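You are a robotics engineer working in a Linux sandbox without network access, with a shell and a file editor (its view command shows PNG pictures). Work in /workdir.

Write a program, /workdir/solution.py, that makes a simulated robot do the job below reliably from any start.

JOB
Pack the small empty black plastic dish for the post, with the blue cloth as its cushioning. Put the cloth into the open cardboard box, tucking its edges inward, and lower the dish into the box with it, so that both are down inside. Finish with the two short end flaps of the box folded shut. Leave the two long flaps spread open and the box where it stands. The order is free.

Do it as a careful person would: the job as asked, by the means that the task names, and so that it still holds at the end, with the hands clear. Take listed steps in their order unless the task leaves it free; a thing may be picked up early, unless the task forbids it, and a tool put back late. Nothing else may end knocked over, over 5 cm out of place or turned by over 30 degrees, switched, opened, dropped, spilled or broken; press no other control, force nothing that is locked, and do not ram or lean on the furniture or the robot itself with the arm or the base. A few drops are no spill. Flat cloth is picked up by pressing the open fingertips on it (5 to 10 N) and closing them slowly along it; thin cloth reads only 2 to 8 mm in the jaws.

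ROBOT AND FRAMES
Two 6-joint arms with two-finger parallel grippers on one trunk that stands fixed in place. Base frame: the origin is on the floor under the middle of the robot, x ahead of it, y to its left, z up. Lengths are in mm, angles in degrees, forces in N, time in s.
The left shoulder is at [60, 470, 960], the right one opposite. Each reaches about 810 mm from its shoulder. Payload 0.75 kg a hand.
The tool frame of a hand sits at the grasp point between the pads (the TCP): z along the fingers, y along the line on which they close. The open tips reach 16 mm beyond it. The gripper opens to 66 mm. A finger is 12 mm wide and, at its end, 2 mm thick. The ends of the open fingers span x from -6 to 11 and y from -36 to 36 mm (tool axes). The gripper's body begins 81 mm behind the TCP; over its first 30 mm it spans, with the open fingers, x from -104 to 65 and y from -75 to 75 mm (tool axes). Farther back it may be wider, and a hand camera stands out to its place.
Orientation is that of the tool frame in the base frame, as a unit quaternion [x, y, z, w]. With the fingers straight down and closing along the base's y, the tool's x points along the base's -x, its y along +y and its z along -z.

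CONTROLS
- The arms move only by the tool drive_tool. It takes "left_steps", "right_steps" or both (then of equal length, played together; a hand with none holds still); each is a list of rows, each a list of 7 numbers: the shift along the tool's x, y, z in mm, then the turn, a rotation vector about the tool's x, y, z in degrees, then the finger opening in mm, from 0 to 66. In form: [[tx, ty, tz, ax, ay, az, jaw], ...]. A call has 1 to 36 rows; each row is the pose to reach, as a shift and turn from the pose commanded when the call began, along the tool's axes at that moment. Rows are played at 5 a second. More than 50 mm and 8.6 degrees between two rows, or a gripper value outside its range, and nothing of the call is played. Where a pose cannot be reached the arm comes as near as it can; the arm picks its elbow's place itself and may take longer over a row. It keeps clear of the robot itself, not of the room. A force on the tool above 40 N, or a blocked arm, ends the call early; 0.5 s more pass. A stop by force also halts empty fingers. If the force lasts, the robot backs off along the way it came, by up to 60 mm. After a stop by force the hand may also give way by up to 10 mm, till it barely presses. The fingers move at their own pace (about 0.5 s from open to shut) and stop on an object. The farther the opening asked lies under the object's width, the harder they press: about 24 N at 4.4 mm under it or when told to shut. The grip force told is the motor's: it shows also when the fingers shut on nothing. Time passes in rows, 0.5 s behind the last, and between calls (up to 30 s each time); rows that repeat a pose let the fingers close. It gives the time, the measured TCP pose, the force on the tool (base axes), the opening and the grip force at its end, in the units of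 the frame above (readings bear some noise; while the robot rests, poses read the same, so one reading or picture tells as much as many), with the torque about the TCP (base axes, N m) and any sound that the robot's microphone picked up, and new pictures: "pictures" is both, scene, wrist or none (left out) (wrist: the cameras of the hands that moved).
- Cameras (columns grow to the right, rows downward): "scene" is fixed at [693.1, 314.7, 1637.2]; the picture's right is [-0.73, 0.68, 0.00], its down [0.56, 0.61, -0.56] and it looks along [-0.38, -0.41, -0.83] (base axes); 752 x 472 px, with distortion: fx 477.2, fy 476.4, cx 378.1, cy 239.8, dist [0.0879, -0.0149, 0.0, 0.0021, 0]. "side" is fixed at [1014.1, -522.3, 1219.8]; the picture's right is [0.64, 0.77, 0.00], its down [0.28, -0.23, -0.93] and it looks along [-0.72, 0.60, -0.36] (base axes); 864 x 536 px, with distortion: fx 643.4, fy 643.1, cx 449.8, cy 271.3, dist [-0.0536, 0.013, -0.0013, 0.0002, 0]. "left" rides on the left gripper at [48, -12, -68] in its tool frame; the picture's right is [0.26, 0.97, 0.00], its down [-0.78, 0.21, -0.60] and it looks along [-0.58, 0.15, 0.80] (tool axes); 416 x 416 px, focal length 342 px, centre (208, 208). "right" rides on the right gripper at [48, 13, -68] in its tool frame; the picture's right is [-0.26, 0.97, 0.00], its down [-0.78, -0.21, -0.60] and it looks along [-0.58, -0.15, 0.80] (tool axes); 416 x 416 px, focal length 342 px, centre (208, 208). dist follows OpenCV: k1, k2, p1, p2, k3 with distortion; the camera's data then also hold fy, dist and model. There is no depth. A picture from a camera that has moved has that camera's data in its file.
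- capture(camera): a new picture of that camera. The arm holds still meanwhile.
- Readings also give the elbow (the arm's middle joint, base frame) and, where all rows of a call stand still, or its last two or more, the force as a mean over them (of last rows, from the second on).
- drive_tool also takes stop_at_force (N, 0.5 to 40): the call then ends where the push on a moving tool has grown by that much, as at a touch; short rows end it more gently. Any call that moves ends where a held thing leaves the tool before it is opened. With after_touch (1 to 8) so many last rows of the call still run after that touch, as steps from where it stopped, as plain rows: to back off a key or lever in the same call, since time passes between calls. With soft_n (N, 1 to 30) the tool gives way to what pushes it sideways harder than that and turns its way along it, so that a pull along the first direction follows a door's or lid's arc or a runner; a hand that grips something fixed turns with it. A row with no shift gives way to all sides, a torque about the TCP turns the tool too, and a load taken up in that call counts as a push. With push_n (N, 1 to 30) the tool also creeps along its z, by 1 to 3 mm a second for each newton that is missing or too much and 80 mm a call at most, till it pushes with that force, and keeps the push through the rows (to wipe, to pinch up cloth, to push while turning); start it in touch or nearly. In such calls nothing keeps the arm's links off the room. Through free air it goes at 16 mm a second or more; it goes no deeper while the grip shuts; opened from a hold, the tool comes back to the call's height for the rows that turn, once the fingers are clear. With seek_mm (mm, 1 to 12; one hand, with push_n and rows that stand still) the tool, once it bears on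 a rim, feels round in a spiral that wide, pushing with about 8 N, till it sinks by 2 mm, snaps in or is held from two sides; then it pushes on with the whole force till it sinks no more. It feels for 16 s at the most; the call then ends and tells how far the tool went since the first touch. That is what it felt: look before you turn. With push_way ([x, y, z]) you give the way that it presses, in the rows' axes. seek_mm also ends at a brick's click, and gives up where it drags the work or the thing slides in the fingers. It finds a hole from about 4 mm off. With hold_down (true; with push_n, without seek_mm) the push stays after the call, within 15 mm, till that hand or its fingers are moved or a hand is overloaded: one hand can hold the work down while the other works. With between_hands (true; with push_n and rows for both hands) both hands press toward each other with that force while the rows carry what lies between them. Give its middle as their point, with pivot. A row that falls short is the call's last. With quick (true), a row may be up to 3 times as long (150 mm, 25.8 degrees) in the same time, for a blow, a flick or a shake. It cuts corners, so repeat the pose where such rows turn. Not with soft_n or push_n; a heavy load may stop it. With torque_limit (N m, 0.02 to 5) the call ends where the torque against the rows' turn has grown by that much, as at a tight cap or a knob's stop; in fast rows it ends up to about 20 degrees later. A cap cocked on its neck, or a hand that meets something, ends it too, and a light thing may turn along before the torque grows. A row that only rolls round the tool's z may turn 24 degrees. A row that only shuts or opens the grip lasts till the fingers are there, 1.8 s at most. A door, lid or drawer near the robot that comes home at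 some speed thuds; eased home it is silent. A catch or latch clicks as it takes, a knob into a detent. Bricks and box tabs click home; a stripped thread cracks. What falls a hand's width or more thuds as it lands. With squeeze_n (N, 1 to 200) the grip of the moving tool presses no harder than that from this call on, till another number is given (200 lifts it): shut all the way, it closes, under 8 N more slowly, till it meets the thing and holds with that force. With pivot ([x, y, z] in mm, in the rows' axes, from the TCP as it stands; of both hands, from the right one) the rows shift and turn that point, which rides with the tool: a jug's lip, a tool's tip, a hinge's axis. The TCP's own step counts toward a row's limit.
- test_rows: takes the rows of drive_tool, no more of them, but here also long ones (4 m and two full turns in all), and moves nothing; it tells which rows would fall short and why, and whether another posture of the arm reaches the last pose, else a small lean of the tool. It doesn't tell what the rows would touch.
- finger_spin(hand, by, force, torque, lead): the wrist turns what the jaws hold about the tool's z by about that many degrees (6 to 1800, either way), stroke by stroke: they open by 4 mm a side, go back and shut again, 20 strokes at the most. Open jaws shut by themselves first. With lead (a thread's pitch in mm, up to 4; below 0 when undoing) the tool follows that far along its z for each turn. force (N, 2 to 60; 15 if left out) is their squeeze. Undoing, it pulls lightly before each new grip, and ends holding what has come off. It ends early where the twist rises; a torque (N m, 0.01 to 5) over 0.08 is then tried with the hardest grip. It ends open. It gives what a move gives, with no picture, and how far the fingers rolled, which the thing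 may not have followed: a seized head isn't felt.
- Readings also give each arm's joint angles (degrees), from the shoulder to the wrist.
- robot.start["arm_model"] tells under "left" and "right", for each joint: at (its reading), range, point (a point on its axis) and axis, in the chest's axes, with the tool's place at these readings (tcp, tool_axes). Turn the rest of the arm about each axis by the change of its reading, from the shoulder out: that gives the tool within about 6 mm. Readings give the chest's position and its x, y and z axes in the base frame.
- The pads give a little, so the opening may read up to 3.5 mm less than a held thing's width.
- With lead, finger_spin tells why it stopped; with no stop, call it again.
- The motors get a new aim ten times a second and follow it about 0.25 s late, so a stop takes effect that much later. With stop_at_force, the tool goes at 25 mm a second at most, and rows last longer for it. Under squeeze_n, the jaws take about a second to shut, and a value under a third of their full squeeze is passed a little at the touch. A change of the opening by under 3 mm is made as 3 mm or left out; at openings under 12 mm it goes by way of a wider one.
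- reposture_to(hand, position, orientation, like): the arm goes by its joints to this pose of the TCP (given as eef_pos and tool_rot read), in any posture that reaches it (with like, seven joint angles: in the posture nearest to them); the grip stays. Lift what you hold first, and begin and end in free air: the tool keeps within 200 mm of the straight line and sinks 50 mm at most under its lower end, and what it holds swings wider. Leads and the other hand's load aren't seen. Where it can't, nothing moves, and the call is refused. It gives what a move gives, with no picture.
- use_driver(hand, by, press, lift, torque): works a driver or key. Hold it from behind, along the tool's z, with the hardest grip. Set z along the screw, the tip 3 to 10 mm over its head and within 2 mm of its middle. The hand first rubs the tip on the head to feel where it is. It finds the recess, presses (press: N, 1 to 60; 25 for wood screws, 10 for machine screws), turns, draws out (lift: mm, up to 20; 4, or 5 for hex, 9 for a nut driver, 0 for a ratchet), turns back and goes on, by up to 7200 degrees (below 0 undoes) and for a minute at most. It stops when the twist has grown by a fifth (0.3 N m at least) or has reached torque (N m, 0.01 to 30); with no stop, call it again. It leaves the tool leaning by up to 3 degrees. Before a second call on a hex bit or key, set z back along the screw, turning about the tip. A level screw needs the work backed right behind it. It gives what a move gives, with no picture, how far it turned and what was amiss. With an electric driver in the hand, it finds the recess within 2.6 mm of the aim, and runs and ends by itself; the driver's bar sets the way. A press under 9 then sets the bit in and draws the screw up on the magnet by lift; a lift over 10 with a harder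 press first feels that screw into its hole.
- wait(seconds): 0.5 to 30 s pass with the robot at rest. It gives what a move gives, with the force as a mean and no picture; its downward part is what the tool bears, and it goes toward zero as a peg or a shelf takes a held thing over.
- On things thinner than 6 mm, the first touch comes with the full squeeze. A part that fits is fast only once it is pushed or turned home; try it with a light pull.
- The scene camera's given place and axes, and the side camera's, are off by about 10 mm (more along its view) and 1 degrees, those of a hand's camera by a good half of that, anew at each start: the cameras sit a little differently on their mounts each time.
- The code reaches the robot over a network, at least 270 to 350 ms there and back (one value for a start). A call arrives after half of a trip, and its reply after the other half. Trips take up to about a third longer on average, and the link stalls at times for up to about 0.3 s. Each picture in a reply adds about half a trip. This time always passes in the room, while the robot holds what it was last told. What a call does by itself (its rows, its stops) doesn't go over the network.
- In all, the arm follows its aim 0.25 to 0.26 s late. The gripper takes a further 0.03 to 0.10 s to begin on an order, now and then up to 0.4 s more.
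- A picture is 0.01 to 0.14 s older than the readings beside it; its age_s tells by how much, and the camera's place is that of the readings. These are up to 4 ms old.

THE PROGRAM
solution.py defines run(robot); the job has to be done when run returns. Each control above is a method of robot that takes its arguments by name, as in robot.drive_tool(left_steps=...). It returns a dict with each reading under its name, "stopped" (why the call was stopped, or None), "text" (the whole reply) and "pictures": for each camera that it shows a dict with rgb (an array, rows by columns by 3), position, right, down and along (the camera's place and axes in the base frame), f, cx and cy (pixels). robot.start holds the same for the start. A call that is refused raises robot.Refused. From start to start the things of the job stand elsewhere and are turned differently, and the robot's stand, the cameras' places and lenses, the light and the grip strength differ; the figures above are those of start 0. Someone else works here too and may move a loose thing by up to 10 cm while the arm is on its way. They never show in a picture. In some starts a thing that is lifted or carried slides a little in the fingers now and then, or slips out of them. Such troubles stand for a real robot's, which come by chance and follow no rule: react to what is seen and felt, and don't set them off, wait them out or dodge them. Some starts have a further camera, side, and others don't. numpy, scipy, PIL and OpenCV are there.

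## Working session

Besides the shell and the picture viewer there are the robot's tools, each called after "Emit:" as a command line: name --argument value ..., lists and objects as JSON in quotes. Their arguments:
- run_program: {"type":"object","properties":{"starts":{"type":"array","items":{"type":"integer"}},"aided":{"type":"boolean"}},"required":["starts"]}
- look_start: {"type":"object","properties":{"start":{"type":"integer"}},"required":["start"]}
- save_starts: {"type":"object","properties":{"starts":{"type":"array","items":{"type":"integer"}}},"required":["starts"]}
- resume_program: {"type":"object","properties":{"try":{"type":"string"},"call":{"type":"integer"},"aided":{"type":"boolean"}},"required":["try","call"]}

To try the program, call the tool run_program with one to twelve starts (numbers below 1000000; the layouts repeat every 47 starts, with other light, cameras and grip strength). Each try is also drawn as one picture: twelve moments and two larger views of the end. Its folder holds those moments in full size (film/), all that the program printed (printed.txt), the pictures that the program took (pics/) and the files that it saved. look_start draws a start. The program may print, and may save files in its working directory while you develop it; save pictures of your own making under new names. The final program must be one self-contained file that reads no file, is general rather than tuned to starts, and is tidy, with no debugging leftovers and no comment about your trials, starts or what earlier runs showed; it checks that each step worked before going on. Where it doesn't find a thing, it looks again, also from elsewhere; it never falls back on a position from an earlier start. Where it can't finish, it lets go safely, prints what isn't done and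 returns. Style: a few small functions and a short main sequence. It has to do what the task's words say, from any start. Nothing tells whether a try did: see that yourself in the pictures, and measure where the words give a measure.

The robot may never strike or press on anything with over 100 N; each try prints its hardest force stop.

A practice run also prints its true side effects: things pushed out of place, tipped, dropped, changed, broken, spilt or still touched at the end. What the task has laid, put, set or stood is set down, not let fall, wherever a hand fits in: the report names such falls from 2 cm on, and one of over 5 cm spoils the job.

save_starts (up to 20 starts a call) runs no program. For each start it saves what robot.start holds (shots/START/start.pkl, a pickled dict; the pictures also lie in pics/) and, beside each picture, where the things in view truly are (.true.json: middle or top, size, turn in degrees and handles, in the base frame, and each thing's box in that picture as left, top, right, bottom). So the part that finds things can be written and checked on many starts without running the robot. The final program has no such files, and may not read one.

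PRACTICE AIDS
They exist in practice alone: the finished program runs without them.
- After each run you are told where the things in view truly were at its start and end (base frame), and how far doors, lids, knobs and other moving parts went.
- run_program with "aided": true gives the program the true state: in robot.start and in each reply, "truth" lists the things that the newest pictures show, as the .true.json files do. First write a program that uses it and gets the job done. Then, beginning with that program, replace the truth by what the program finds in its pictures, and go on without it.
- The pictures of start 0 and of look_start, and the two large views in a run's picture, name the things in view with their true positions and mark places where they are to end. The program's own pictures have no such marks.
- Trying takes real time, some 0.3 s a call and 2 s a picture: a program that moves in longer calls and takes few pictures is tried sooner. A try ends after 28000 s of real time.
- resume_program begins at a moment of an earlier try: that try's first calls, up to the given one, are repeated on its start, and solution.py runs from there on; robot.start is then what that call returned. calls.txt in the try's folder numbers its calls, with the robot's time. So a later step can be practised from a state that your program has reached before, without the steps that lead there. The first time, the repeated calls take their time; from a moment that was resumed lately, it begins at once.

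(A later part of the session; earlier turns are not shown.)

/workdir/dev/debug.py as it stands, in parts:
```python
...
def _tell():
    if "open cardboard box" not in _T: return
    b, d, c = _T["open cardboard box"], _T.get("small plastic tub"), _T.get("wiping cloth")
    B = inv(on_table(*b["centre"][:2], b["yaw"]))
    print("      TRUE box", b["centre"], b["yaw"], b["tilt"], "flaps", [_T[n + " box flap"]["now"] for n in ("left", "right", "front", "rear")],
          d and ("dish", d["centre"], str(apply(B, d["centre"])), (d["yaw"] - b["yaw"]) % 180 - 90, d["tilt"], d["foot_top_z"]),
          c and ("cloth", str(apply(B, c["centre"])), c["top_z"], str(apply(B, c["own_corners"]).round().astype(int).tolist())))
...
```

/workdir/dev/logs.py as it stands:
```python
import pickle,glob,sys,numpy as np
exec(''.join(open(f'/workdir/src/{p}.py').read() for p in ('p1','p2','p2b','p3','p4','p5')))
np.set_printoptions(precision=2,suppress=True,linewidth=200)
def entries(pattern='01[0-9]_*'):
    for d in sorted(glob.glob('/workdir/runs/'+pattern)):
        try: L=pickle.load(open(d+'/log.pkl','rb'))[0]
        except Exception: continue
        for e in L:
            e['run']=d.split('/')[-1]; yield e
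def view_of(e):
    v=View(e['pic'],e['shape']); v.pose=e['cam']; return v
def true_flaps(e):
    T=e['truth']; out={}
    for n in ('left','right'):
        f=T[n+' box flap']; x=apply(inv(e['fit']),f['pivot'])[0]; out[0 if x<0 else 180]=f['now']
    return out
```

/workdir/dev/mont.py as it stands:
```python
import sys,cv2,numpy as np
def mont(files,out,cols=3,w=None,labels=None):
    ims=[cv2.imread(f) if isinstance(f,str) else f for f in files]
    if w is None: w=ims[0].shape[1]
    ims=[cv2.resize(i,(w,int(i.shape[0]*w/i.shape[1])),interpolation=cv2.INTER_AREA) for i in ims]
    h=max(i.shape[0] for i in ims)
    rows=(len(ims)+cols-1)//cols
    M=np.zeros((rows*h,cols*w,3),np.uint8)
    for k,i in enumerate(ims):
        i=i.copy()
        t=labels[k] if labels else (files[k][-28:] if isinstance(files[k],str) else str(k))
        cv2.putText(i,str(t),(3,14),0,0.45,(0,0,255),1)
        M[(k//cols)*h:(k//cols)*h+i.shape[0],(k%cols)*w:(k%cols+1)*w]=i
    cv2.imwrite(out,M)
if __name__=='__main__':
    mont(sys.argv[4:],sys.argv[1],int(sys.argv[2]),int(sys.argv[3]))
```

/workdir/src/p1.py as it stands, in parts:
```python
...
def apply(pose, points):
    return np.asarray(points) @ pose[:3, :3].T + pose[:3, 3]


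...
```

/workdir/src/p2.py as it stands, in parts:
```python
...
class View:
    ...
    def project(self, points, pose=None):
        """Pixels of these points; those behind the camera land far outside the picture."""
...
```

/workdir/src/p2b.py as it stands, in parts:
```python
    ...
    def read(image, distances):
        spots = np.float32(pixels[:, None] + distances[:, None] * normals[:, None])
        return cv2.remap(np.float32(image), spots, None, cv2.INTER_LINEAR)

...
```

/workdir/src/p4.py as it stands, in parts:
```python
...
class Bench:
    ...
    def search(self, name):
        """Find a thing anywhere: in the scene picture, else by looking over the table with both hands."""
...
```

```bash
cd /workdir && cat > dev/tl.py <<'E'
import sys,re,numpy as np
# timeline of box position / flaps / dish / cloth from TRUE lines
for d in sys.argv[1:]:
    L=[l for l in open(d+'/printed.txt').read().split('\n') if l.strip()]
    print(d.split('/')[1], L[0][:60]); last='';prev=None;b0=None;out=[]
    for l in L:
        if l.startswith('#'): last=l.split()[0]+l.split()[1]+':'+l.split()[2].split('<')[-1][:9]
        if 'STOP' in l or l.startswith(('Trouble','Not done','Traceback')): out.append('!!'+l[:150]+' '+l.split('STOP')[-1][:80]*('STOP' in l))
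        m=re.search(r"TRUE box \[([-\d.]+), ([-\d.]+), [-\d.]+\] ([-\d.]+) \d+ flaps \[([-\d.]+), ([-\d.]+), ([-\d.]+), ([-\d.]+)\].*'dish', \[.*?\], '\[(.*?)\]', [-\d.]+, (\d+), \[([\d.]+), ([\d.]+)\]\) \('cloth', '\[(.*?)\]', ([\d.]+)",l)
        if m:
            g=m.groups(); b=np.array([float(v) for v in g[:3]])
            if b0 is None: b0=b
            dz=[round(float(v)) for v in g[7].split()]; c=[round(float(v)) for v in g[11].split()]
            s="b(%d,%d,%d)"%tuple(b-b0)+" f%d/%d/%d/%d"%tuple(round(float(v)) for v in g[3:7])
            s=s.replace("/-80/-80","")
            if abs(dz[0])<100 and abs(dz[1])<50: s+=f" d({dz[0]},{dz[1]}) top{float(g[10]):.0f} t{g[8]}"
            if c[2]<60 and abs(c[0])<100 and abs(c[1])<50: s+=f" c{float(g[12]):.0f}"
            if s!=prev and prev is not None: out.append(last+' '+s)
            prev=s
    print('    '+'\n    '.join(out))
E
python3 dev/tl.py runs/013_*
```

```text
013_start1 start 1 FACE 0
    #17r:release b(0,0,0) f-30/-30 c850
    #19r:release b(0,0,0) f-30/-30 c844
    #40l:release b(0,-1,0) f-15/-30 d(-3,1) top837 t3 c830
    #58l:look_at b(0,2,1) f89/-30 d(-2,1) top837 t3 c830
    #73r:look_at b(-3,8,3) f89/90 d(-2,1) top837 t3 c830
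013_start11 start 11 FACE 0
    #17r:release b(0,0,0) f-30/-30 c849
    #19r:release b(0,0,0) f-30/-30 c856
    #40l:release b(0,0,0) f-30/-30 d(1,10) top846 t17 c846
    #60l:look_at b(9,-3,2) f-30/90 d(0,13) top845 t18 c844
    #74l:look_at b(15,1,3) f90/89 d(-4,12) top840 t14 c845
013_start12 start 12 FACE 0
    #18l:release b(0,0,0) f-30/-30 c850
    #20l:release b(0,0,0) f-30/-30 c852
    !!Trouble: the dish is no longer under the hand 
    #54l:release b(0,0,0) f-30/-30 d(-6,13) top845 t16 c845
    #72l:look_at b(1,-8,-2) f90/-30 d(-6,13) top844 t15 c844
    #86l:look_at b(0,-15,-5) f90/90 d(-6,12) top844 t16 c844
013_start14 start 14 FACE 0
    #17l:release b(0,0,0) f-52/-30 c860
    #19l:release b(0,0,0) f-53/-30 c860
    #39l:release b(0,0,0) f-53/-30 d(-12,3) top837 t7 c853
    #57l:look_at b(-16,-34,0) f60/-30 d(-14,2) top836 t7 c847
    #71l:look_at b(-21,-37,-2) f60/90 d(-14,1) top836 t7 c844
    !!Trouble: a short flap is not shut 
    #80l:look_at b(-21,-38,-1) f90/90 d(-13,2) top836 t7 c844
013_start21 start 21 FACE 0
    #18r:release b(0,0,0) f-54/-30 c850
    #20r:release b(0,0,0) f-54/-30 c849
    #40r:release b(0,0,0) f-54/-30 d(-9,12) top849 t23 c841
    #58r:look_at b(3,3,0) f90/-30 d(-9,12) top847 t21 c842
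    #72r:look_at b(0,-4,-1) f90/90 d(-10,12) top847 t21 c843
013_start24 start 24 FACE 0
    #17l:release b(0,0,0) f-30/-30 c846
    #19l:release b(0,0,0) f-30/-30 c845
    #39l:release b(0,0,0) f-30/-30 d(-10,4) top842 t7 c831
    #57l:look_at b(0,0,1) f90/-30 d(-12,6) top842 t7 c831
    #71l:look_at b(2,-11,1) f90/90 d(-11,7) top842 t7 c832
013_start26 start 26 FACE 0
    #17r:release b(0,0,0) f-30/-38/-80/-40 c838
    #19r:release b(0,0,0) f-30/-38/-80/-40 c849
    #40l:release b(-7,17,2) f-30/-38/-80/-41 d(-8,-14) top851 t12 c820
    #42l:release b(-9,25,4) f-30/-38/-80/-41 d(-5,-12) top864 t21 c823
    #59r:look_at b(-18,19,6) f83/-38/-80/-41 d(12,-14) top858 t20 c826
    #73r:look_at b(-18,25,8) f84/90/-80/-41 d(20,-14) top856 t19 c831
013_start3 start 3 FACE 0
    #18r:release b(0,0,0) f-30/-30 c832
    #20r:release b(0,0,0) f-30/-30 c834
    #41l:release b(0,0,0) f-30/-30/-80/-65 d(5,7) top843 t6 c826
    #43l:release b(0,0,0) f-30/-30/-80/-65 d(5,7) top843 t6 c827
    #60r:look_at b(6,3,-1) f-30/90/-80/-65 d(6,10) top844 t8 c827
    #74r:look_at b(10,-1,-2) f90/90/-80/-66 d(7,9) top844 t8 c827
013_start32 start 32 FACE 0
    #25r:release b(0,0,0) f-30/-30 c873
    #50r:release b(0,0,0) f-30/-30 d(13,6) top843 t6 c845
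    #52r:release b(0,0,0) f-30/-30 d(13,6) top843 t6 c847
    #68r:look_at b(18,10,-3) f90/-30 d(10,8) top843 t6 c844
    #82r:look_at b(12,3,-6) f90/90 d(11,8) top843 t7 c844
013_start38 start 38 FACE 0
    #18l:release b(0,0,0) f-30/-30 c843
    #20l:release b(0,0,0) f-30/-30 c846
    #40l:release b(0,0,0) f-30/-30 d(20,-1) top842 t10 c837
    #42l:release b(0,0,0) f-30/-30 d(21,-1) top842 t10 c837
    #58l:look_at b(1,-17,0) f-30/90 d(23,-1) top840 t9 c838
    #72l:look_at b(-1,-20,2) f90/90 d(20,-1) top840 t10 c838
013_start4 start 4 FACE 0
    #18r:release b(0,0,0) f-30/-30 c840
    #20r:release b(0,0,0) f-30/-30 c837
    #41l:release b(-5,8,-3) f-30/-30 d(7,-7) top856 t18 c824
    #43l:release b(-5,11,-3) f-30/-30 d(10,-14) top858 t18 c824
    !!#45 l travel<park t=112/503 at=[ 280.  410. 1089.] err=[  94.3 -493.8 -146.8] F=[-15.  30.  -6.] jaw=20.1/0.1 STOP stopped in row 2 (left hand): the f  stopped in row 2 (left hand): the force on the tool passed its limit at 40 N (t
    !!Trouble: stopped in row 2 (left hand): the force on the tool passed its limit at 40 N (the readings are from after the stop); the commanded pose is no 
    #63r:look_at b(0,17,-1) f-30/90 d(14,-15) top855 t17 c824
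    #77r:look_at b(1,14,-2) f90/90 d(16,-14) top854 t17 c824
013_start43 start 43 FACE 0
    #17r:release b(-2,-2,0) f-30/-49 c835
    #19r:release b(-2,-2,0) f-30/-49 c838
    #40l:release b(-9,4,-1) f-30/-49 d(-6,10) top852 t14 c830
    #42l:release b(-13,9,0) f-30/-49 d(-2,9) top850 t14 c830
    #60l:look_at b(-9,12,1) f90/-50 d(2,9) top847 t12 c830
    #74l:look_at b(-3,13,1) f86/90 d(7,10) top845 t12 c826
```

```bash
cd /workdir && grep -v '^$' runs/013_start4/printed.txt | cut -c1-230 | sed -n 24,75p; ls runs/013_start4 runs/013_start4/pics
```

```text
#18 r grip<release t=56/368 at=[453. -61. 831.] err=[-3.2 -3.8 -4.4] F=[-11. -11.  -2.] jaw=20.1/0.0 
      TRUE box [386.0, -85.0, 804.0] -161.0 0 flaps [-30.0, -30.1, -80.0, -80.0] ('dish', [542.0, 96.0, 780.0], '[-206.4 -120.4   19. ]', 42.0, 0, [761.0, 799.0]) ('cloth', '[-6.  -2.2 31. ]', 840.0, '[[47, 48, 14], [-63, -25, 9],
#20 r move<release t=59/388 at=[453. -61. 931.] err=[-0.8 -2.  -2.8] F=[ -3.  -4. -10.] jaw=20.1/0.0 
      TRUE box [386.0, -85.0, 804.0] -161.0 0 flaps [-30.0, -30.1, -80.0, -80.0] ('dish', [542.0, 96.0, 780.0], '[-206.4 -120.4   19. ]', 42.0, 0, [761.0, 799.0]) ('cloth', '[-7.  -1.8 31. ]', 837.0, '[[47, 48, 14], [-63, -25, 9],
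#22 r travel<look_at t=62/392 at=[ 303. -148. 1070.] err=[ 0.3 -1.4 -0.8] F=[11. 15.  6.] jaw=66.0/0.1 
   match 023_right 9x4 score=0.81 at=[381.6 -87.2] yaw=20
   fit 023_right at=[383.1 -88.2] yaw=21.3 error=[2.5 0.3 2.7] share=0.93
      TRUE box [386.0, -85.0, 804.0] -161.0 0 flaps [-30.0, -30.1, -80.0, -80.0] ('dish', [542.0, 96.0, 780.0], '[-206.4 -120.4   19. ]', 42.0, 0, [761.0, 799.0]) ('cloth', '[-7.  -1.8 31. ]', 837.0, '[[47, 48, 14], [-63, -25, 9],
   overhang 0.000 0
#24 r travel<look_at t=65/396 at=[ 303. -147. 1070.] err=[-1.7 -1.4 -0.9] F=[ 3.  2. -3.] jaw=66.0/0.0 
   match 025_right 9x4 score=0.81 at=[381.6 -87.1] yaw=20
   fit 025_right at=[383.3 -88.4] yaw=21.3 error=[2.5 0.3 2.7] share=0.91
      TRUE box [386.0, -85.0, 804.0] -161.0 0 flaps [-30.0, -30.1, -80.0, -80.0] ('dish', [542.0, 96.0, 780.0], '[-206.4 -120.4   19. ]', 42.0, 0, [761.0, 799.0]) ('cloth', '[-7.  -1.8 31. ]', 837.0, '[[47, 48, 14], [-63, -25, 9],
   share 0.58
   overhang 0.000 0
#26 r travel<look_at t=68/400 at=[ 303. -148. 1070.] err=[-0.3 -1.2 -0.4] F=[7. 9. 3.] jaw=66.0/0.1 
   match 027_right 9x4 score=0.81 at=[383.3 -87.2] yaw=20
   fit 027_right at=[383.6 -88.3] yaw=21.3 error=[2.4 0.3 2.6] share=0.92
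      TRUE box [386.0, -85.0, 804.0] -161.0 0 flaps [-30.0, -30.1, -80.0, -80.0] ('dish', [542.0, 96.0, 780.0], '[-206.4 -120.4   19. ]', 42.0, 0, [761.0, 799.0]) ('cloth', '[-7.  -1.8 31. ]', 837.0, '[[47, 48, 14], [-63, -25, 9],
   share 0.05
   match 028_scene 1x40 score=0.87 at=[537. 105.] yaw=60
   plan left {'pinch': '[566. 155. 794.] 16', 'seated': '[425. -64. 829.] 19'}
#29 r travel<park t=75/410 at=[ 280. -410. 1088.] err=[ 0.   2.3 -0.1] F=[11.  5.  7.] jaw=66.0/0.0 
#30 l travel<look_at t=79/414 at=[ 300.   11. 1057.] err=[0.1 0.4 3. ] F=[-11.  24. -11.] jaw=66.0/0.1 
   match 031_left 9x4 score=0.82 at=[383.7 -74.8] yaw=20
   fit 031_left at=[385.2 -78.8] yaw=20.0 error=[-1.1 -0.9 -0.1] share=0.95
      TRUE box [386.0, -85.0, 804.0] -161.0 0 flaps [-30.0, -30.1, -80.0, -80.0] ('dish', [542.0, 96.0, 780.0], '[-206.4 -120.4   19. ]', 42.0, 0, [761.0, 799.0]) ('cloth', '[-7.  -1.8 31. ]', 837.0, '[[47, 48, 14], [-63, -25, 9],
#32 l travel<look_at t=83/420 at=[473. 131. 963.] err=[-0.  -3.3 -0.9] F=[-22.  18.  -7.] jaw=66.0/0.0 
   match 033_left 1x40 score=0.85 at=[540.  99.] yaw=63
   fit 033_left at=[543.2  98.7] yaw=61.5 error=[ 0.6 -1.  -0.2] share=0.92
      TRUE box [386.0, -85.0, 804.0] -161.0 0 flaps [-30.0, -30.1, -80.0, -80.0] ('dish', [542.0, 96.0, 780.0], '[-206.4 -120.4   19. ]', 42.0, 0, [761.0, 799.0]) ('cloth', '[-7.  -1.8 31. ]', 837.0, '[[47, 48, 14], [-63, -25, 9],
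   plan left {'pinch': '[512. 116. 794.] 14', 'seated': '[387. -93. 829.] 22'}
#34 l travel<lower_dish t=90/431 at=[508. 129. 847.] err=[-2.   4.1 -0.8] F=[ 3. -2.  6.] jaw=66.0/0.0 
   match 035_left 1x40 score=0.68 at=[546.   96.1] yaw=61
#36 l move<lower_dish t=93/435 at=[515. 113. 793.] err=[1.  0.9 0.8] F=[-18.  13.   3.] jaw=44.0/0.1 
#37 l grip<lower_dish t=94/437 at=[515. 113. 793.] err=[ 2.  -1.   0.5] F=[-14.  10.   2.] jaw=1.9/33.2 
#38 l move<lower_dish t=96/439 at=[515. 113. 843.] err=[ 0.9 -0.8 -1.6] F=[-1.  1. -9.] jaw=1.9/33.0 
#39 l travel<lower_dish t=103/449 at=[387. -93. 953.] err=[-0.9  0.6 -0.8] F=[-9. 19. -2.] jaw=1.9/33.1 
#40 l move<lower_dish t=106/473 at=[387. -93. 828.] err=[ 1.6 -4.  10.8] F=[-14.  26.   6.] jaw=2.2/33.1 
#41 l grip<release t=108/489 at=[387. -93. 828.] err=[ 1.  -4.7 12.1] F=[-5. 10. -1.] jaw=13.9/0.0 
      TRUE box [381.0, -77.0, 804.0] -164.0 0 flaps [-30.1, -30.1, -80.0, -80.0] ('dish', [372.0, -72.0, 820.0], '[ 7.3 -7.3 59. ]', 9.0, 18, [783.0, 856.0]) ('cloth', '[-7.8 -1.9 25. ]', 824.0, '[[48, 49, 12], [-62, -25, 9], [-69
#43 l move<release t=111/501 at=[374. -84. 925.] err=[ 0.3 -1.1  1.6] F=[-0.  1. -9.] jaw=13.9/0.0 
      TRUE box [381.0, -74.0, 804.0] -164.0 0 flaps [-30.1, -30.1, -80.0, -80.0] ('dish', [368.0, -63.0, 820.0], '[  9.5 -14.2  59. ]', 1.0, 18, [781.0, 858.0]) ('cloth', '[-7.8 -1.9 26. ]', 824.0, '[[48, 49, 13], [-62, -25, 9], [
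   TEXT ["left joints allow a turn about the tool's z of: [260.0, -90.0]", 'stops so far: 1, the hardest at 40 N', 'stopped in row 2 (left hand): the force on the tool passed its limit at 40 N (the readings are from after the stop
#45 l travel<park t=112/503 at=[ 280.  410. 1089.] err=[  94.3 -493.8 -146.8] F=[-15.  30.  -6.] jaw=20.1/0.1 STOP stopped in row 2 (left hand): the force on the tool passed its limit at 40 N (the readings are from after the stop)
Trouble: stopped in row 2 (left hand): the force on the tool passed its limit at 40 N (the readings are from after the stop); the commanded pose is now the measured one
#46 l travel<park t=117/508 at=[ 280.  410. 1089.] err=[ 1.9  1.7 -1.4] F=[12. -5.  6.] jaw=66.0/0.1 
#47 r travel<look_at t=120/511 at=[ 305. -139. 1070.] err=[-0.4  1.3 -0.6] F=[-10. -15. -10.] jaw=66.0/0.1 
   match 048_right 9x4 score=0.81 at=[376.4 -78. ] yaw=17
   fit 048_right at=[377.9 -77. ] yaw=18.3 error=[2.9 0.4 2.7] share=0.91
      TRUE box [381.0, -74.0, 804.0] -164.0 0 flaps [-30.1, -30.1, -80.0, -80.0] ('dish', [368.0, -63.0, 820.0], '[  9.5 -14.2  59. ]', 1.0, 18, [781.0, 858.0]) ('cloth', '[-7.8 -1.9 26. ]', 824.0, '[[48, 49, 13], [-62, -25, 9], [
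   share 0.48
runs/013_start4:
calls.txt
film
film.png
fit_004_right.png
fit_007_right.png
fit_023_right.png
fit_025_right.png
fit_027_right.png
fit_031_left.png
fit_033_left.png
fit_048_right.png
fit_050_right.png
fit_052_right.png
fit_064_right.png
fit_066_right.png
fit_078_right.png
log.pkl
pics
printed.txt
solution.py

runs/013_start4/pics:
000_left.json
000_left.png
000_right.json
000_right.png
000_scene.json
000_scene.png
000_side.json
000_side.png
001_scene.json
001_scene.png
005_right.json
005_right.png
006_scene.json
006_scene.png
008_right.json
008_right.png
011_right.json
011_right.png
026_side.json
026_side.png
028_side.json
028_side.png
031_right.json
031_right.png
033_right.json
033_right.png
036_right.json
036_right.png
037_scene.json
037_scene.png
041_left.json
041_left.png
044_left.json
044_left.png
047_left.json
047_left.png
056_side.json
056_side.png
059_side.json
059_side.png
064_right.json
064_right.png
066_right.json
066_right.png
069_right.json
069_right.png
084_right.json
084_right.png
087_right.json
087_right.png
101_right.json
101_right.png
```

View /workdir/runs/013_start4/film.png

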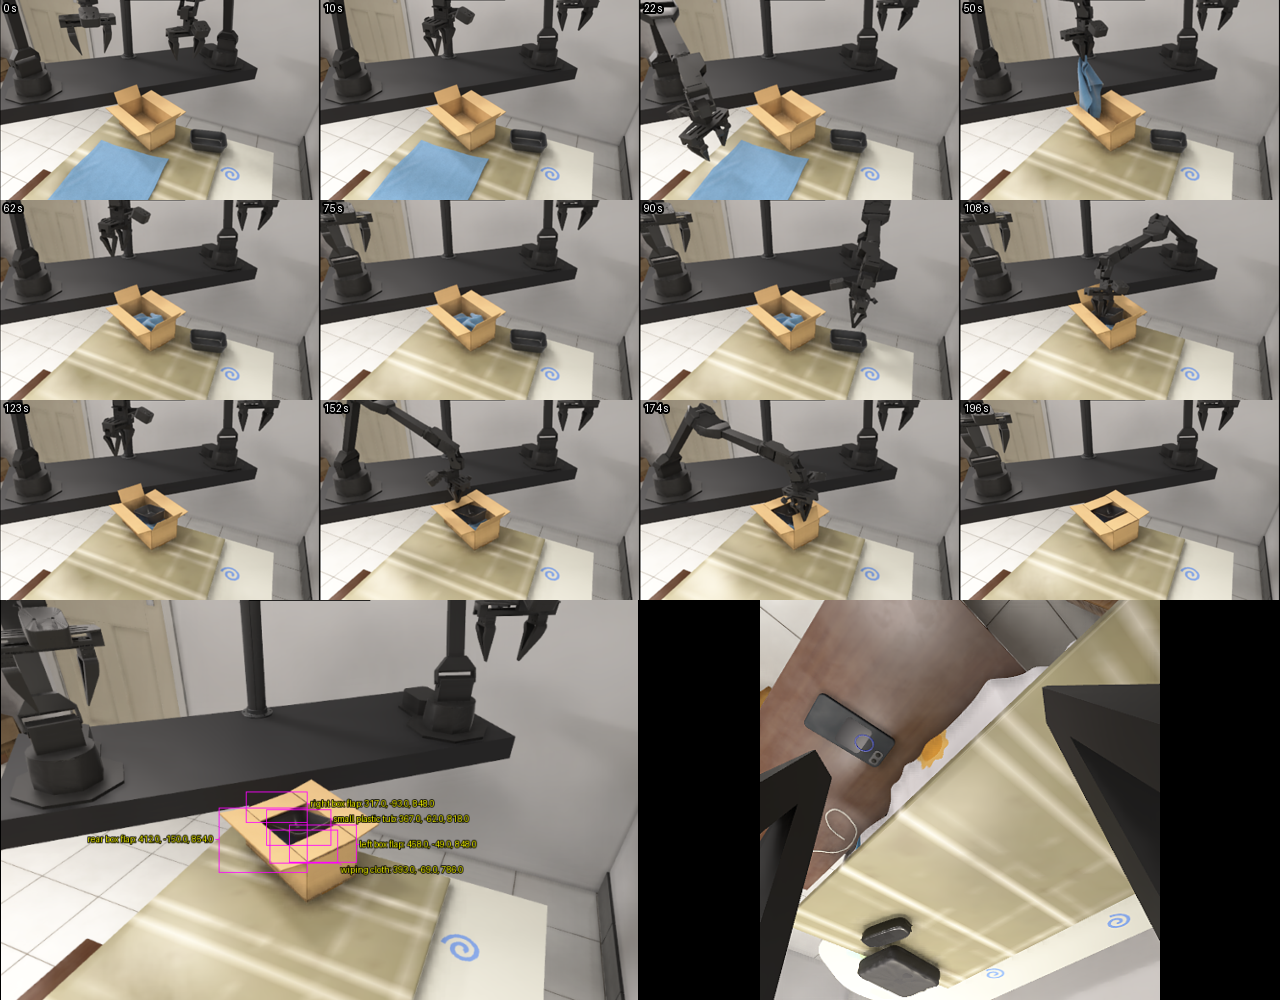

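```bash
cd /workdir && cat > dev/beds.py <<'E'
from logs import *
import itertools
# rectified top views of the box: after the cloth, after the dish
rows=[]
def top(e):
    v=view_of(e); g=np.stack(np.broadcast_arrays(np.arange(-135,135,1.)[None,:],np.arange(85,-85,-1.)[:,None],45.),-1)
    P=v.project(apply(e['fit'],g)).astype(np.float32)
    return cv2.remap(e['pic']['rgb'][...,::-1].copy(),P,None,cv2.INTER_LINEAR)
for run,es in itertools.groupby(entries(sys.argv[1]),lambda e:e['run']):
    a=b=None
    for e in es:
        if not(e.get('box') and 'fit' in e): continue
        T=e['truth']; c=norm(np.subtract(T['wiping cloth']['centre'],T['open cardboard box']['centre'])[:2])<80; d=norm(np.subtract(T['small plastic tub']['centre'],T['open cardboard box']['centre'])[:2])<80
        if c and not d: a=e
        if d and b is None: b=e
    ims=[top(e) if e else np.zeros((170,270,3),np.uint8) for e in (a,b)]
    t=b['truth']['small plastic tub'] if b else None
    im=np.hstack(ims); cv2.putText(im,run[9:]+(f" top{t['foot_top_z'][1]:.0f} t{t['tilt']}" if t else ''),(4,16),0,.55,(0,0,255),2); rows.append(im)
while len(rows)%3: rows.append(rows[0]*0)
cv2.imwrite('/workdir/dev/beds.png',np.vstack([np.hstack(rows[i:i+3]) for i in range(0,len(rows),3)]))
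E
cd dev && python3 beds.py '013_*'
```

```text
(no output)
```

View /workdir/dev/beds.png

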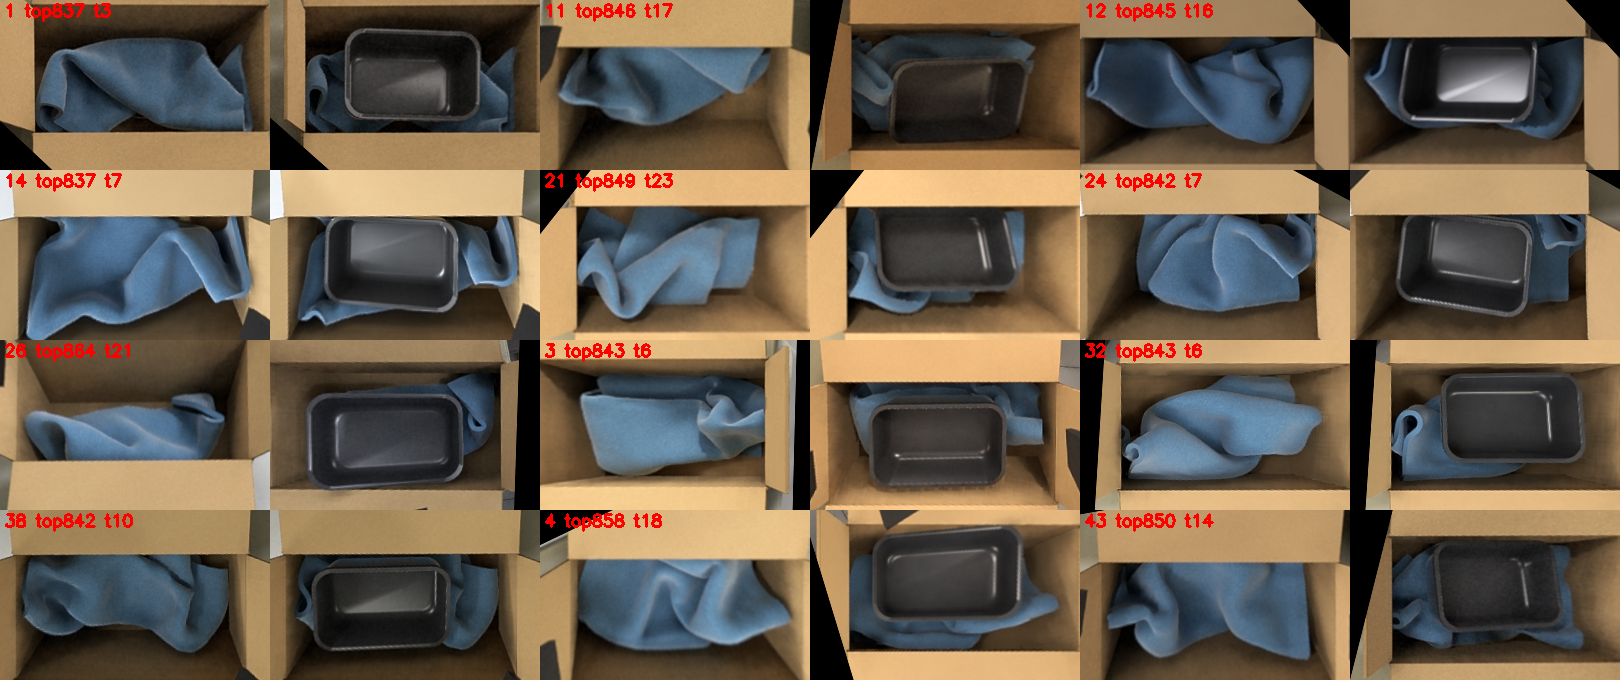

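```bash
cd /workdir && grep -v '^$' runs/013_start14/printed.txt | grep -v -e match -e 'fit ' | sed -E "s/\('dish'.*//" | cut -c1-200 | sed -n '/#4[6-9]/,/#6[0-2]/p' | head -40; for s in 14 21 43 26; do grep -h -e "plan" -e "lay_cloth" runs/013_start$s/printed.txt | head -8 | cut -c1-150; done; ls runs/013_start26/film
```

```text
#47 l travel<fold_flap t=116/450 at=[392. -77. 927.] err=[ 0.6  4.6 -4. ] F=[-13.  28.  -3.] jaw=65.8/0.0 
#48 l move<fold_flap t=117/451 at=[395. -72. 874.] err=[-2.7 -1.8 -1.4] F=[ 2. -7.  6.] jaw=65.8/0.0 
#49 l move<fold_flap t=121/475 at=[407. -50. 877.] err=[ 0.6 -3.3 14.3] F=[ 12. -27.   4.] jaw=4.5/3.1 
#50 l move<fold_flap t=124/506 at=[417. -30. 870.] err=[ 0.6 -3.  16.1] F=[ 8. -7.  2.] jaw=1.8/33.1 
#51 l grip<fold_flap t=126/513 at=[417. -30. 870.] err=[ 0.2 -2.8 15.6] F=[-4.  5. -1.] jaw=19.8/0.2 
#52 l move<fold_flap t=128/515 at=[433.  -2. 920.] err=[-0.9 -4.5  5.2] F=[ 12. -12.  -4.] jaw=19.8/0.2 
#53 l travel<fold_flap t=130/519 at=[419. -27. 935.] err=[-0.2 -3.   2.3] F=[-14.  20.  -4.] jaw=0.0/26.4 
#54 l move<fold_flap t=133/529 at=[426. -15. 863.] err=[-1.1  2.  -2.3] F=[ 2. -4.  5.] jaw=0.0/26.0 
   TEXT ["left joints allow a turn about the tool's z of: [200.0, -140.0]"]
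#55 l press<fold_flap t=135/532 at=[426. -15. 863.] err=[ -0.5   2.7 -20.2] F=[ 1. -2.  6.] jaw=0.0/25.3 
#56 l move<fold_flap t=137/534 at=[426. -15. 931.] err=[0.8 0.7 5.3] F=[-2.  2. -7.] jaw=0.0/25.8 
#57 l travel<look_at t=140/537 at=[ 346.   50. 1065.] err=[1.8 0.2 1.2] F=[-14.  23. -14.] jaw=66.0/0.1 
      TRUE box [458.0, 7.0, 804.0] 62.0 0 flaps [60.0, -30.4, -80.0, -80.0] 
   flap 0 expected 90.0 reads 60
   plan left {'astride': '[503. 110. 879.] 14', 'turned': '[484.  75. 871.] 43'}
#59 l travel<look_at t=144/544 at=[ 399.  115. 1077.] err=[-2.8 -2.5  0.2] F=[-19.  21. -15.] jaw=66.0/0.1 
      TRUE box [458.0, 7.0, 804.0] 62.0 0 flaps [60.0, -30.4, -80.0, -80.0] 
   flap 180 expected -30.0 reads -32
   plan left {'astride': '[508. 113. 878.] 14', 'turned': '[488.  78. 871.] 43'}
#61 l travel<fold_flap t=149/550 at=[509. 115. 936.] err=[-1.5  4.2 -2.5] F=[ 5. -3.  6.] jaw=66.0/0.1 
   plan left {'pinch': '[694. 184. 776.] 40', 'laid': '[504. 104. 833.] 0'}
#10 l travel<lay_cloth t=23/30 at=[694. 184. 847.] err=[ 0.7  0.3 -1.8] F=[-29.  10.   2.] jaw=66.0/0.1 
#11 l move<lay_cloth t=24/33 at=[694. 184. 785.] err=[ 0.2 -0.9  0.9] F=[-28.   8.   6.] jaw=66.0/0.1 
#12 l press<lay_cloth t=31/87 at=[694. 184. 785.] err=[ 8.7 -5.5 -5.1] F=[-24.   7.  12.] jaw=4.2/33.6 
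#13 l grip<lay_cloth t=33/103 at=[703. 178. 780.] err=[ 0. -0. -0.] F=[-21.   6.  12.] jaw=4.2/33.0 
#14 l travel<lay_cloth t=40/173 at=[ 449.    3. 1160.] err=[  5.4  -2.9 -12. ] F=[-9. 10. -6.] jaw=4.2/32.3 
#15 l move<lay_cloth t=45/226 at=[ 420.  -50. 1044.] err=[-1.   2.8 -5.2] F=[ 4. -5.  8.] jaw=4.2/33.2 
#16 l move<lay_cloth t=50/281 at=[504. 104. 834.] err=[-3.3  3.9 -3.7] F=[ 6. -5.  5.] jaw=4.2/33.5 
   plan right {'pinch': '[ 497. -337.  780.] 4', 'laid': '[350. -76. 833.] 0'}
#10 r travel<lay_cloth t=22/30 at=[ 497. -337.  846.] err=[-4.3 -2.3 -1.7] F=[4. 2. 6.] jaw=65.9/0.0 
#11 r move<lay_cloth t=23/32 at=[ 497. -337.  784.] err=[ 1.6 -1.6  0.8] F=[4. 1. 6.] jaw=65.9/0.1 
#12 r press<lay_cloth t=31/96 at=[ 497. -337.  784.] err=[ 4.1  0.1 -4. ] F=[-8. -2. 10.] jaw=4.8/32.8 
#13 r grip<lay_cloth t=32/111 at=[ 502. -337.  780.] err=[ 0.1 -0.1  0.1] F=[-6. -2. 10.] jaw=4.4/32.5 
#14 r travel<lay_cloth t=40/189 at=[ 318. -186. 1153.] err=[ 97.5 -77.6  20.1] F=[17.  9. 12.] jaw=4.1/32.8 
#15 r travel<lay_cloth t=46/255 at=[ 318. -186. 1153.] err=[ 1.6  1.4 -5.4] F=[14. 14. 11.] jaw=4.1/33.6 
#16 r move<lay_cloth t=50/322 at=[ 301. -244. 1037.] err=[-0.4  0.6  0.1] F=[10. 10.  4.] jaw=4.1/33.0 
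   plan right {'pinch': '[ 579. -270.  780.] 0', 'laid': '[ 421. -102.  833.] 13'}
#10 r travel<lay_cloth t=20/30 at=[ 579. -270.  842.] err=[-2.1 -2.7 -0.4] F=[7. 2. 4.] jaw=66.1/0.1 
#11 r move<lay_cloth t=22/34 at=[ 579. -270.  780.] err=[ 0.5 -0.7  1.3] F=[7. 2. 6.] jaw=66.1/0.1 
#12 r press<lay_cloth t=34/147 at=[ 579. -270.  780.] err=[2.3 1.7 0.1] F=[-18.  -6.  11.] jaw=4.5/33.2 
#13 r grip<lay_cloth t=35/164 at=[ 581. -268.  780.] err=[0.1 0.  0.1] F=[-15.  -5.  10.] jaw=4.5/33.3 
#14 r travel<lay_cloth t=42/235 at=[ 501.  -20. 1152.] err=[ 1.7  1.2 -1.5] F=[ 0. -0.  4.] jaw=4.2/32.6 
#15 r move<lay_cloth t=48/291 at=[ 543.   23. 1036.] err=[-2.9 -3.2 -6.8] F=[-19. -20.  -6.] jaw=4.2/32.9 
#16 r move<lay_cloth t=54/360 at=[ 421. -102.  825.] err=[-4.9 -3.8 -2.4] F=[5. 5. 6.] jaw=4.2/33.1 
   plan right {'pinch': '[ 524. -157.  779.] 19', 'laid': '[436. -77. 833.] 1'}
#10 r travel<lay_cloth t=23/32 at=[ 524. -157.  852.] err=[ 1.5 -0.9 -3. ] F=[-31. -17.  -1.] jaw=66.1/0.1 
#11 r move<lay_cloth t=25/36 at=[ 524. -157.  790.] err=[ 0.3 -0.9  0.8] F=[8. 4. 4.] jaw=66.1/0.0 
#12 r press<lay_cloth t=36/149 at=[ 524. -157.  790.] err=[ 2.5  1.1 -6.5] F=[-3. -2. 12.] jaw=6.4/10.4 
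#13 r grip<lay_cloth t=38/165 at=[ 526. -156.  783.] err=[0.  0.  0.1] F=[-3. -1. 12.] jaw=6.4/10.3 
#14 r travel<lay_cloth t=45/242 at=[ 339. -139. 1159.] err=[ 2.   0.3 -3.5] F=[3. 3. 7.] jaw=4.2/23.9 
#15 r move<lay_cloth t=50/289 at=[ 289. -172. 1043.] err=[ 0.1 -0.9 -1.7] F=[13. 14.  6.] jaw=4.2/23.9 
#16 r move<lay_cloth t=54/343 at=[436. -77. 835.] err=[-2.7 -5.3 -3.2] F=[4. 4. 5.] jaw=4.2/24.0 
00_0s.png
01_11s.png
02_23s.png
03_54s.png
04_67s.png
05_81s.png
06_97s.png
07_117s.png
08_131s.png
09_157s.png
10_179s.png
11_204s.png
```

View /workdir/runs/013_start26/film.png

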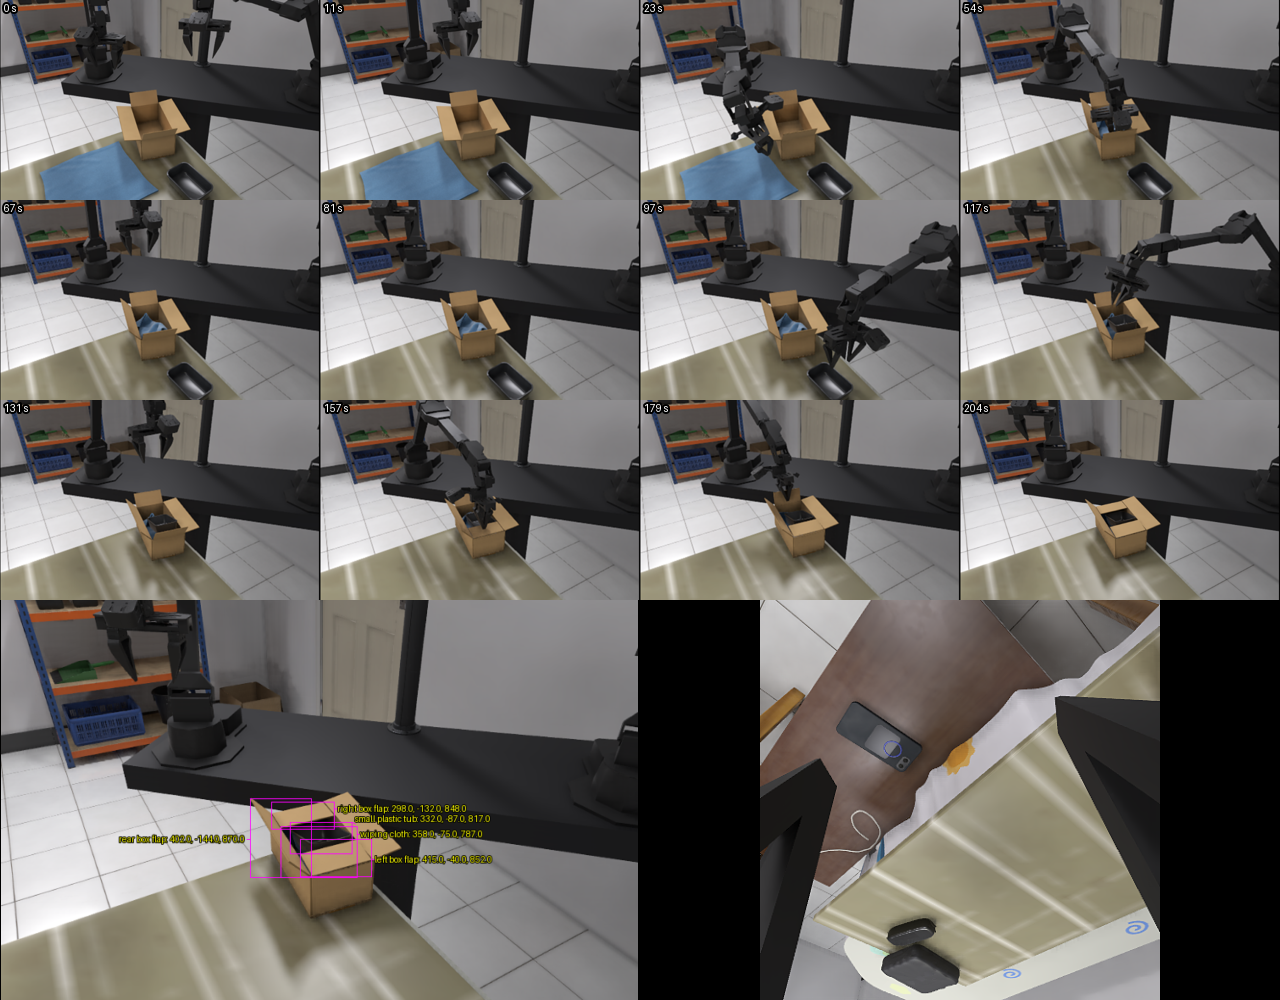

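```bash
cd /workdir && grep -v '^$' runs/013_start3/printed.txt | grep -v -e match | sed -E "s/\('cloth'.*//" | cut -c1-200 | sed -n '/#30/,/#43/p'; grep -v '^$' runs/013_start14/printed.txt | grep -e flap\  -e astride | cut -c1-200 | head -5;  grep -v '^$' runs/013_start21/printed.txt | grep -e flap\  -e astride | cut -c1-200 | head -9; grep -v '^$' runs/013_start43/printed.txt | grep -e flap\  -e astride | cut -c1-200 | sed -n 12,22p; cd runs/013_start3; ls pics | grep png | tr '\n' ' '; python3 ../../dev/mont.py ../../dev/m.png 3 500 $(ls pics/0[45]*.png | head -6)
```

```text
#30 l travel<look_at t=80/417 at=[ 332.   36. 1061.] err=[0.6 0.6 0.8] F=[-14.  25. -15.] jaw=66.1/0.1 
   fit 031_left at=[419.9 -43.2] yaw=142.0 error=[-3.1 -0.4  3. ] share=0.92
      TRUE box [419.0, -45.0, 804.0] -41.0 0 flaps [-30.0, -30.1, -80.0, -80.0] ('dish', [569.0, 49.0, 780.0], '[ 51.5 169.4  19. ]', -24.0, 0, [761.0, 799.0]) 
#32 l travel<look_at t=84/424 at=[495.  75. 954.] err=[-2.3 -0.5 -1.3] F=[-21.  20.  -5.] jaw=66.1/0.1 
   fit 033_left at=[565.6  48.7] yaw=-63.1 error=[-2.7 -0.5  2.9] share=0.88
      TRUE box [419.0, -45.0, 804.0] -41.0 0 flaps [-30.0, -30.1, -80.0, -80.0] ('dish', [569.0, 49.0, 780.0], '[ 51.5 169.4  19. ]', -24.0, 0, [761.0, 799.0]) 
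   plan left {'pinch': '[540. 100. 794.] 10', 'seated': '[380. -13. 826.] 0'}
#34 l travel<lower_dish t=92/438 at=[535. 109. 851.] err=[1.5 1.4 0.8] F=[ 5. -4.  6.] jaw=66.1/0.1 
#36 l move<lower_dish t=94/442 at=[544.  94. 797.] err=[ 0.9  0.5 -0.8] F=[-23.  19.   4.] jaw=43.7/0.0 
#37 l grip<lower_dish t=96/443 at=[544.  94. 797.] err=[ 1.1 -0.4 -0.9] F=[-21.  17.   4.] jaw=1.7/33.3 
#38 l move<lower_dish t=98/446 at=[544.  94. 847.] err=[ 1.6 -1.5 -2.2] F=[ -2.   3. -10.] jaw=1.7/32.8 
#39 l travel<lower_dish t=101/452 at=[380. -13. 953.] err=[ 0.9 -1.3 -0.8] F=[-14.  24.  -6.] jaw=1.7/32.9 
#40 l move<lower_dish t=104/465 at=[380. -13. 828.] err=[0.1 0.3 4.8] F=[-18.  27.   2.] jaw=1.7/32.9 
#41 l grip<release t=106/478 at=[380. -13. 828.] err=[ 0.5 -0.1  0.9] F=[-18.  29.   0.] jaw=14.0/0.1 
      TRUE box [419.0, -45.0, 804.0] -41.0 0 flaps [-30.1, -30.1, -80.0, -64.6] ('dish', [427.0, -43.0, 818.0], '[ 4.7  6.8 57. ]', 0.0, 6, [792.0, 843.0]) 
#43 l move<release t=108/495 at=[380. -13. 928.] err=[-0.5 -0.1 -0. ] F=[ -1.   3. -10.] jaw=14.0/0.0 
   plan left {'astride': '[403. -64. 880.] 18', 'turned': '[422. -29. 870.] 44'}
   flap 0 expected -30.0 reads -48
   plan left {'astride': '[395. -72. 874.] 26', 'turned': '[417. -30. 871.] 45'}
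#47 l travel<fold_flap t=116/450 at=[392. -77. 927.] err=[ 0.6  4.6 -4. ] F=[-13.  28.  -3.] jaw=65.8/0.0 
#48 l move<fold_flap t=117/451 at=[395. -72. 874.] err=[-2.7 -1.8 -1.4] F=[ 2. -7.  6.] jaw=65.8/0.0 
   plan right {'astride': '[ 299. -258.  879.] 0', 'turned': '[ 310. -219.  871.] 41'}
   flap 0 expected -30.0 reads -58
   plan right {'astride': '[ 296. -270.  867.] 28', 'turned': '[ 311. -219.  871.] 41'}
#48 r travel<fold_flap t=118/549 at=[ 288. -294.  912.] err=[-2.1 -0.1  2.2] F=[1. 3. 6.] jaw=65.9/0.0 
#49 r move<fold_flap t=119/551 at=[ 296. -270.  864.] err=[ 0.8 -1.1  0.5] F=[ 2. -1.  7.] jaw=65.9/0.2 
#50 r move<fold_flap t=122/559 at=[ 300. -254.  873.] err=[3.9 0.8 2. ] F=[-8. -7.  4.] jaw=1.9/32.5 
#51 r move<fold_flap t=126/579 at=[ 311. -219.  868.] err=[5.4 2.2 6.5] F=[ -6. -11.  12.] jaw=1.9/32.7 
#52 r grip<fold_flap t=128/584 at=[ 311. -219.  868.] err=[5.3 2.4 6.4] F=[ 1.  2. -0.] jaw=20.0/0.0 
#53 r move<fold_flap t=130/586 at=[ 321. -186.  916.] err=[ 3.1  0.8 -2.8] F=[-11. -17.  -0.] jaw=20.0/0.0 
#58 l press<fold_flap t=154/594 at=[398. -66. 865.] err=[-2.  -3.3  5.3] F=[-0. -1.  8.] jaw=0.0/25.8 
#59 l move<fold_flap t=156/599 at=[398. -66. 933.] err=[1.7 0.2 1. ] F=[-1.  0. -9.] jaw=0.0/26.3 
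   flap 0 expected 90.0 reads 88
   plan left {'astride': '[541.  66. 878.] 16', 'turned': '[513.  38. 870.] 44'}
   flap 180 expected -30.0 reads -48
   plan left {'astride': '[547.  77. 871.] 23', 'turned': '[513.  42. 870.] 44'}
#64 l travel<fold_flap t=168/616 at=[557.  88. 924.] err=[-0.6  2.   1.8] F=[-20.  12.  -2.] jaw=65.8/0.1 
#65 l move<fold_flap t=169/618 at=[547.  77. 872.] err=[-1.4  1.7 -3.6] F=[ 4. -2.  6.] jaw=65.8/0.1 
#66 l move<fold_flap t=172/632 at=[534.  64. 878.] err=[0.9 2.3 1.4] F=[ 29. -17.   0.] jaw=1.8/32.9 
#67 l move<fold_flap t=176/644 at=[513.  42. 871.] err=[-0.4 -4.7 10.2] F=[-16.  20.   7.] jaw=1.8/33.0 
#68 l grip<fold_flap t=178/649 at=[513.  42. 871.] err=[-1.  -5.6 10.3] F=[-7. 10. -1.] jaw=19.9/0.2 
000_left.png 000_right.png 000_scene.png 000_side.png 001_scene.png 005_right.png 006_scene.png 008_right.png 011_right.png 026_side.png 028_side.png 031_right.png 033_right.png 036_right.png 037_scene.png 041_left.png 044_left.png 047_left.png 056_side.png 058_side.png 062_right.png 065_right.png 080_right.png 082_right.png 097_right.png 
```

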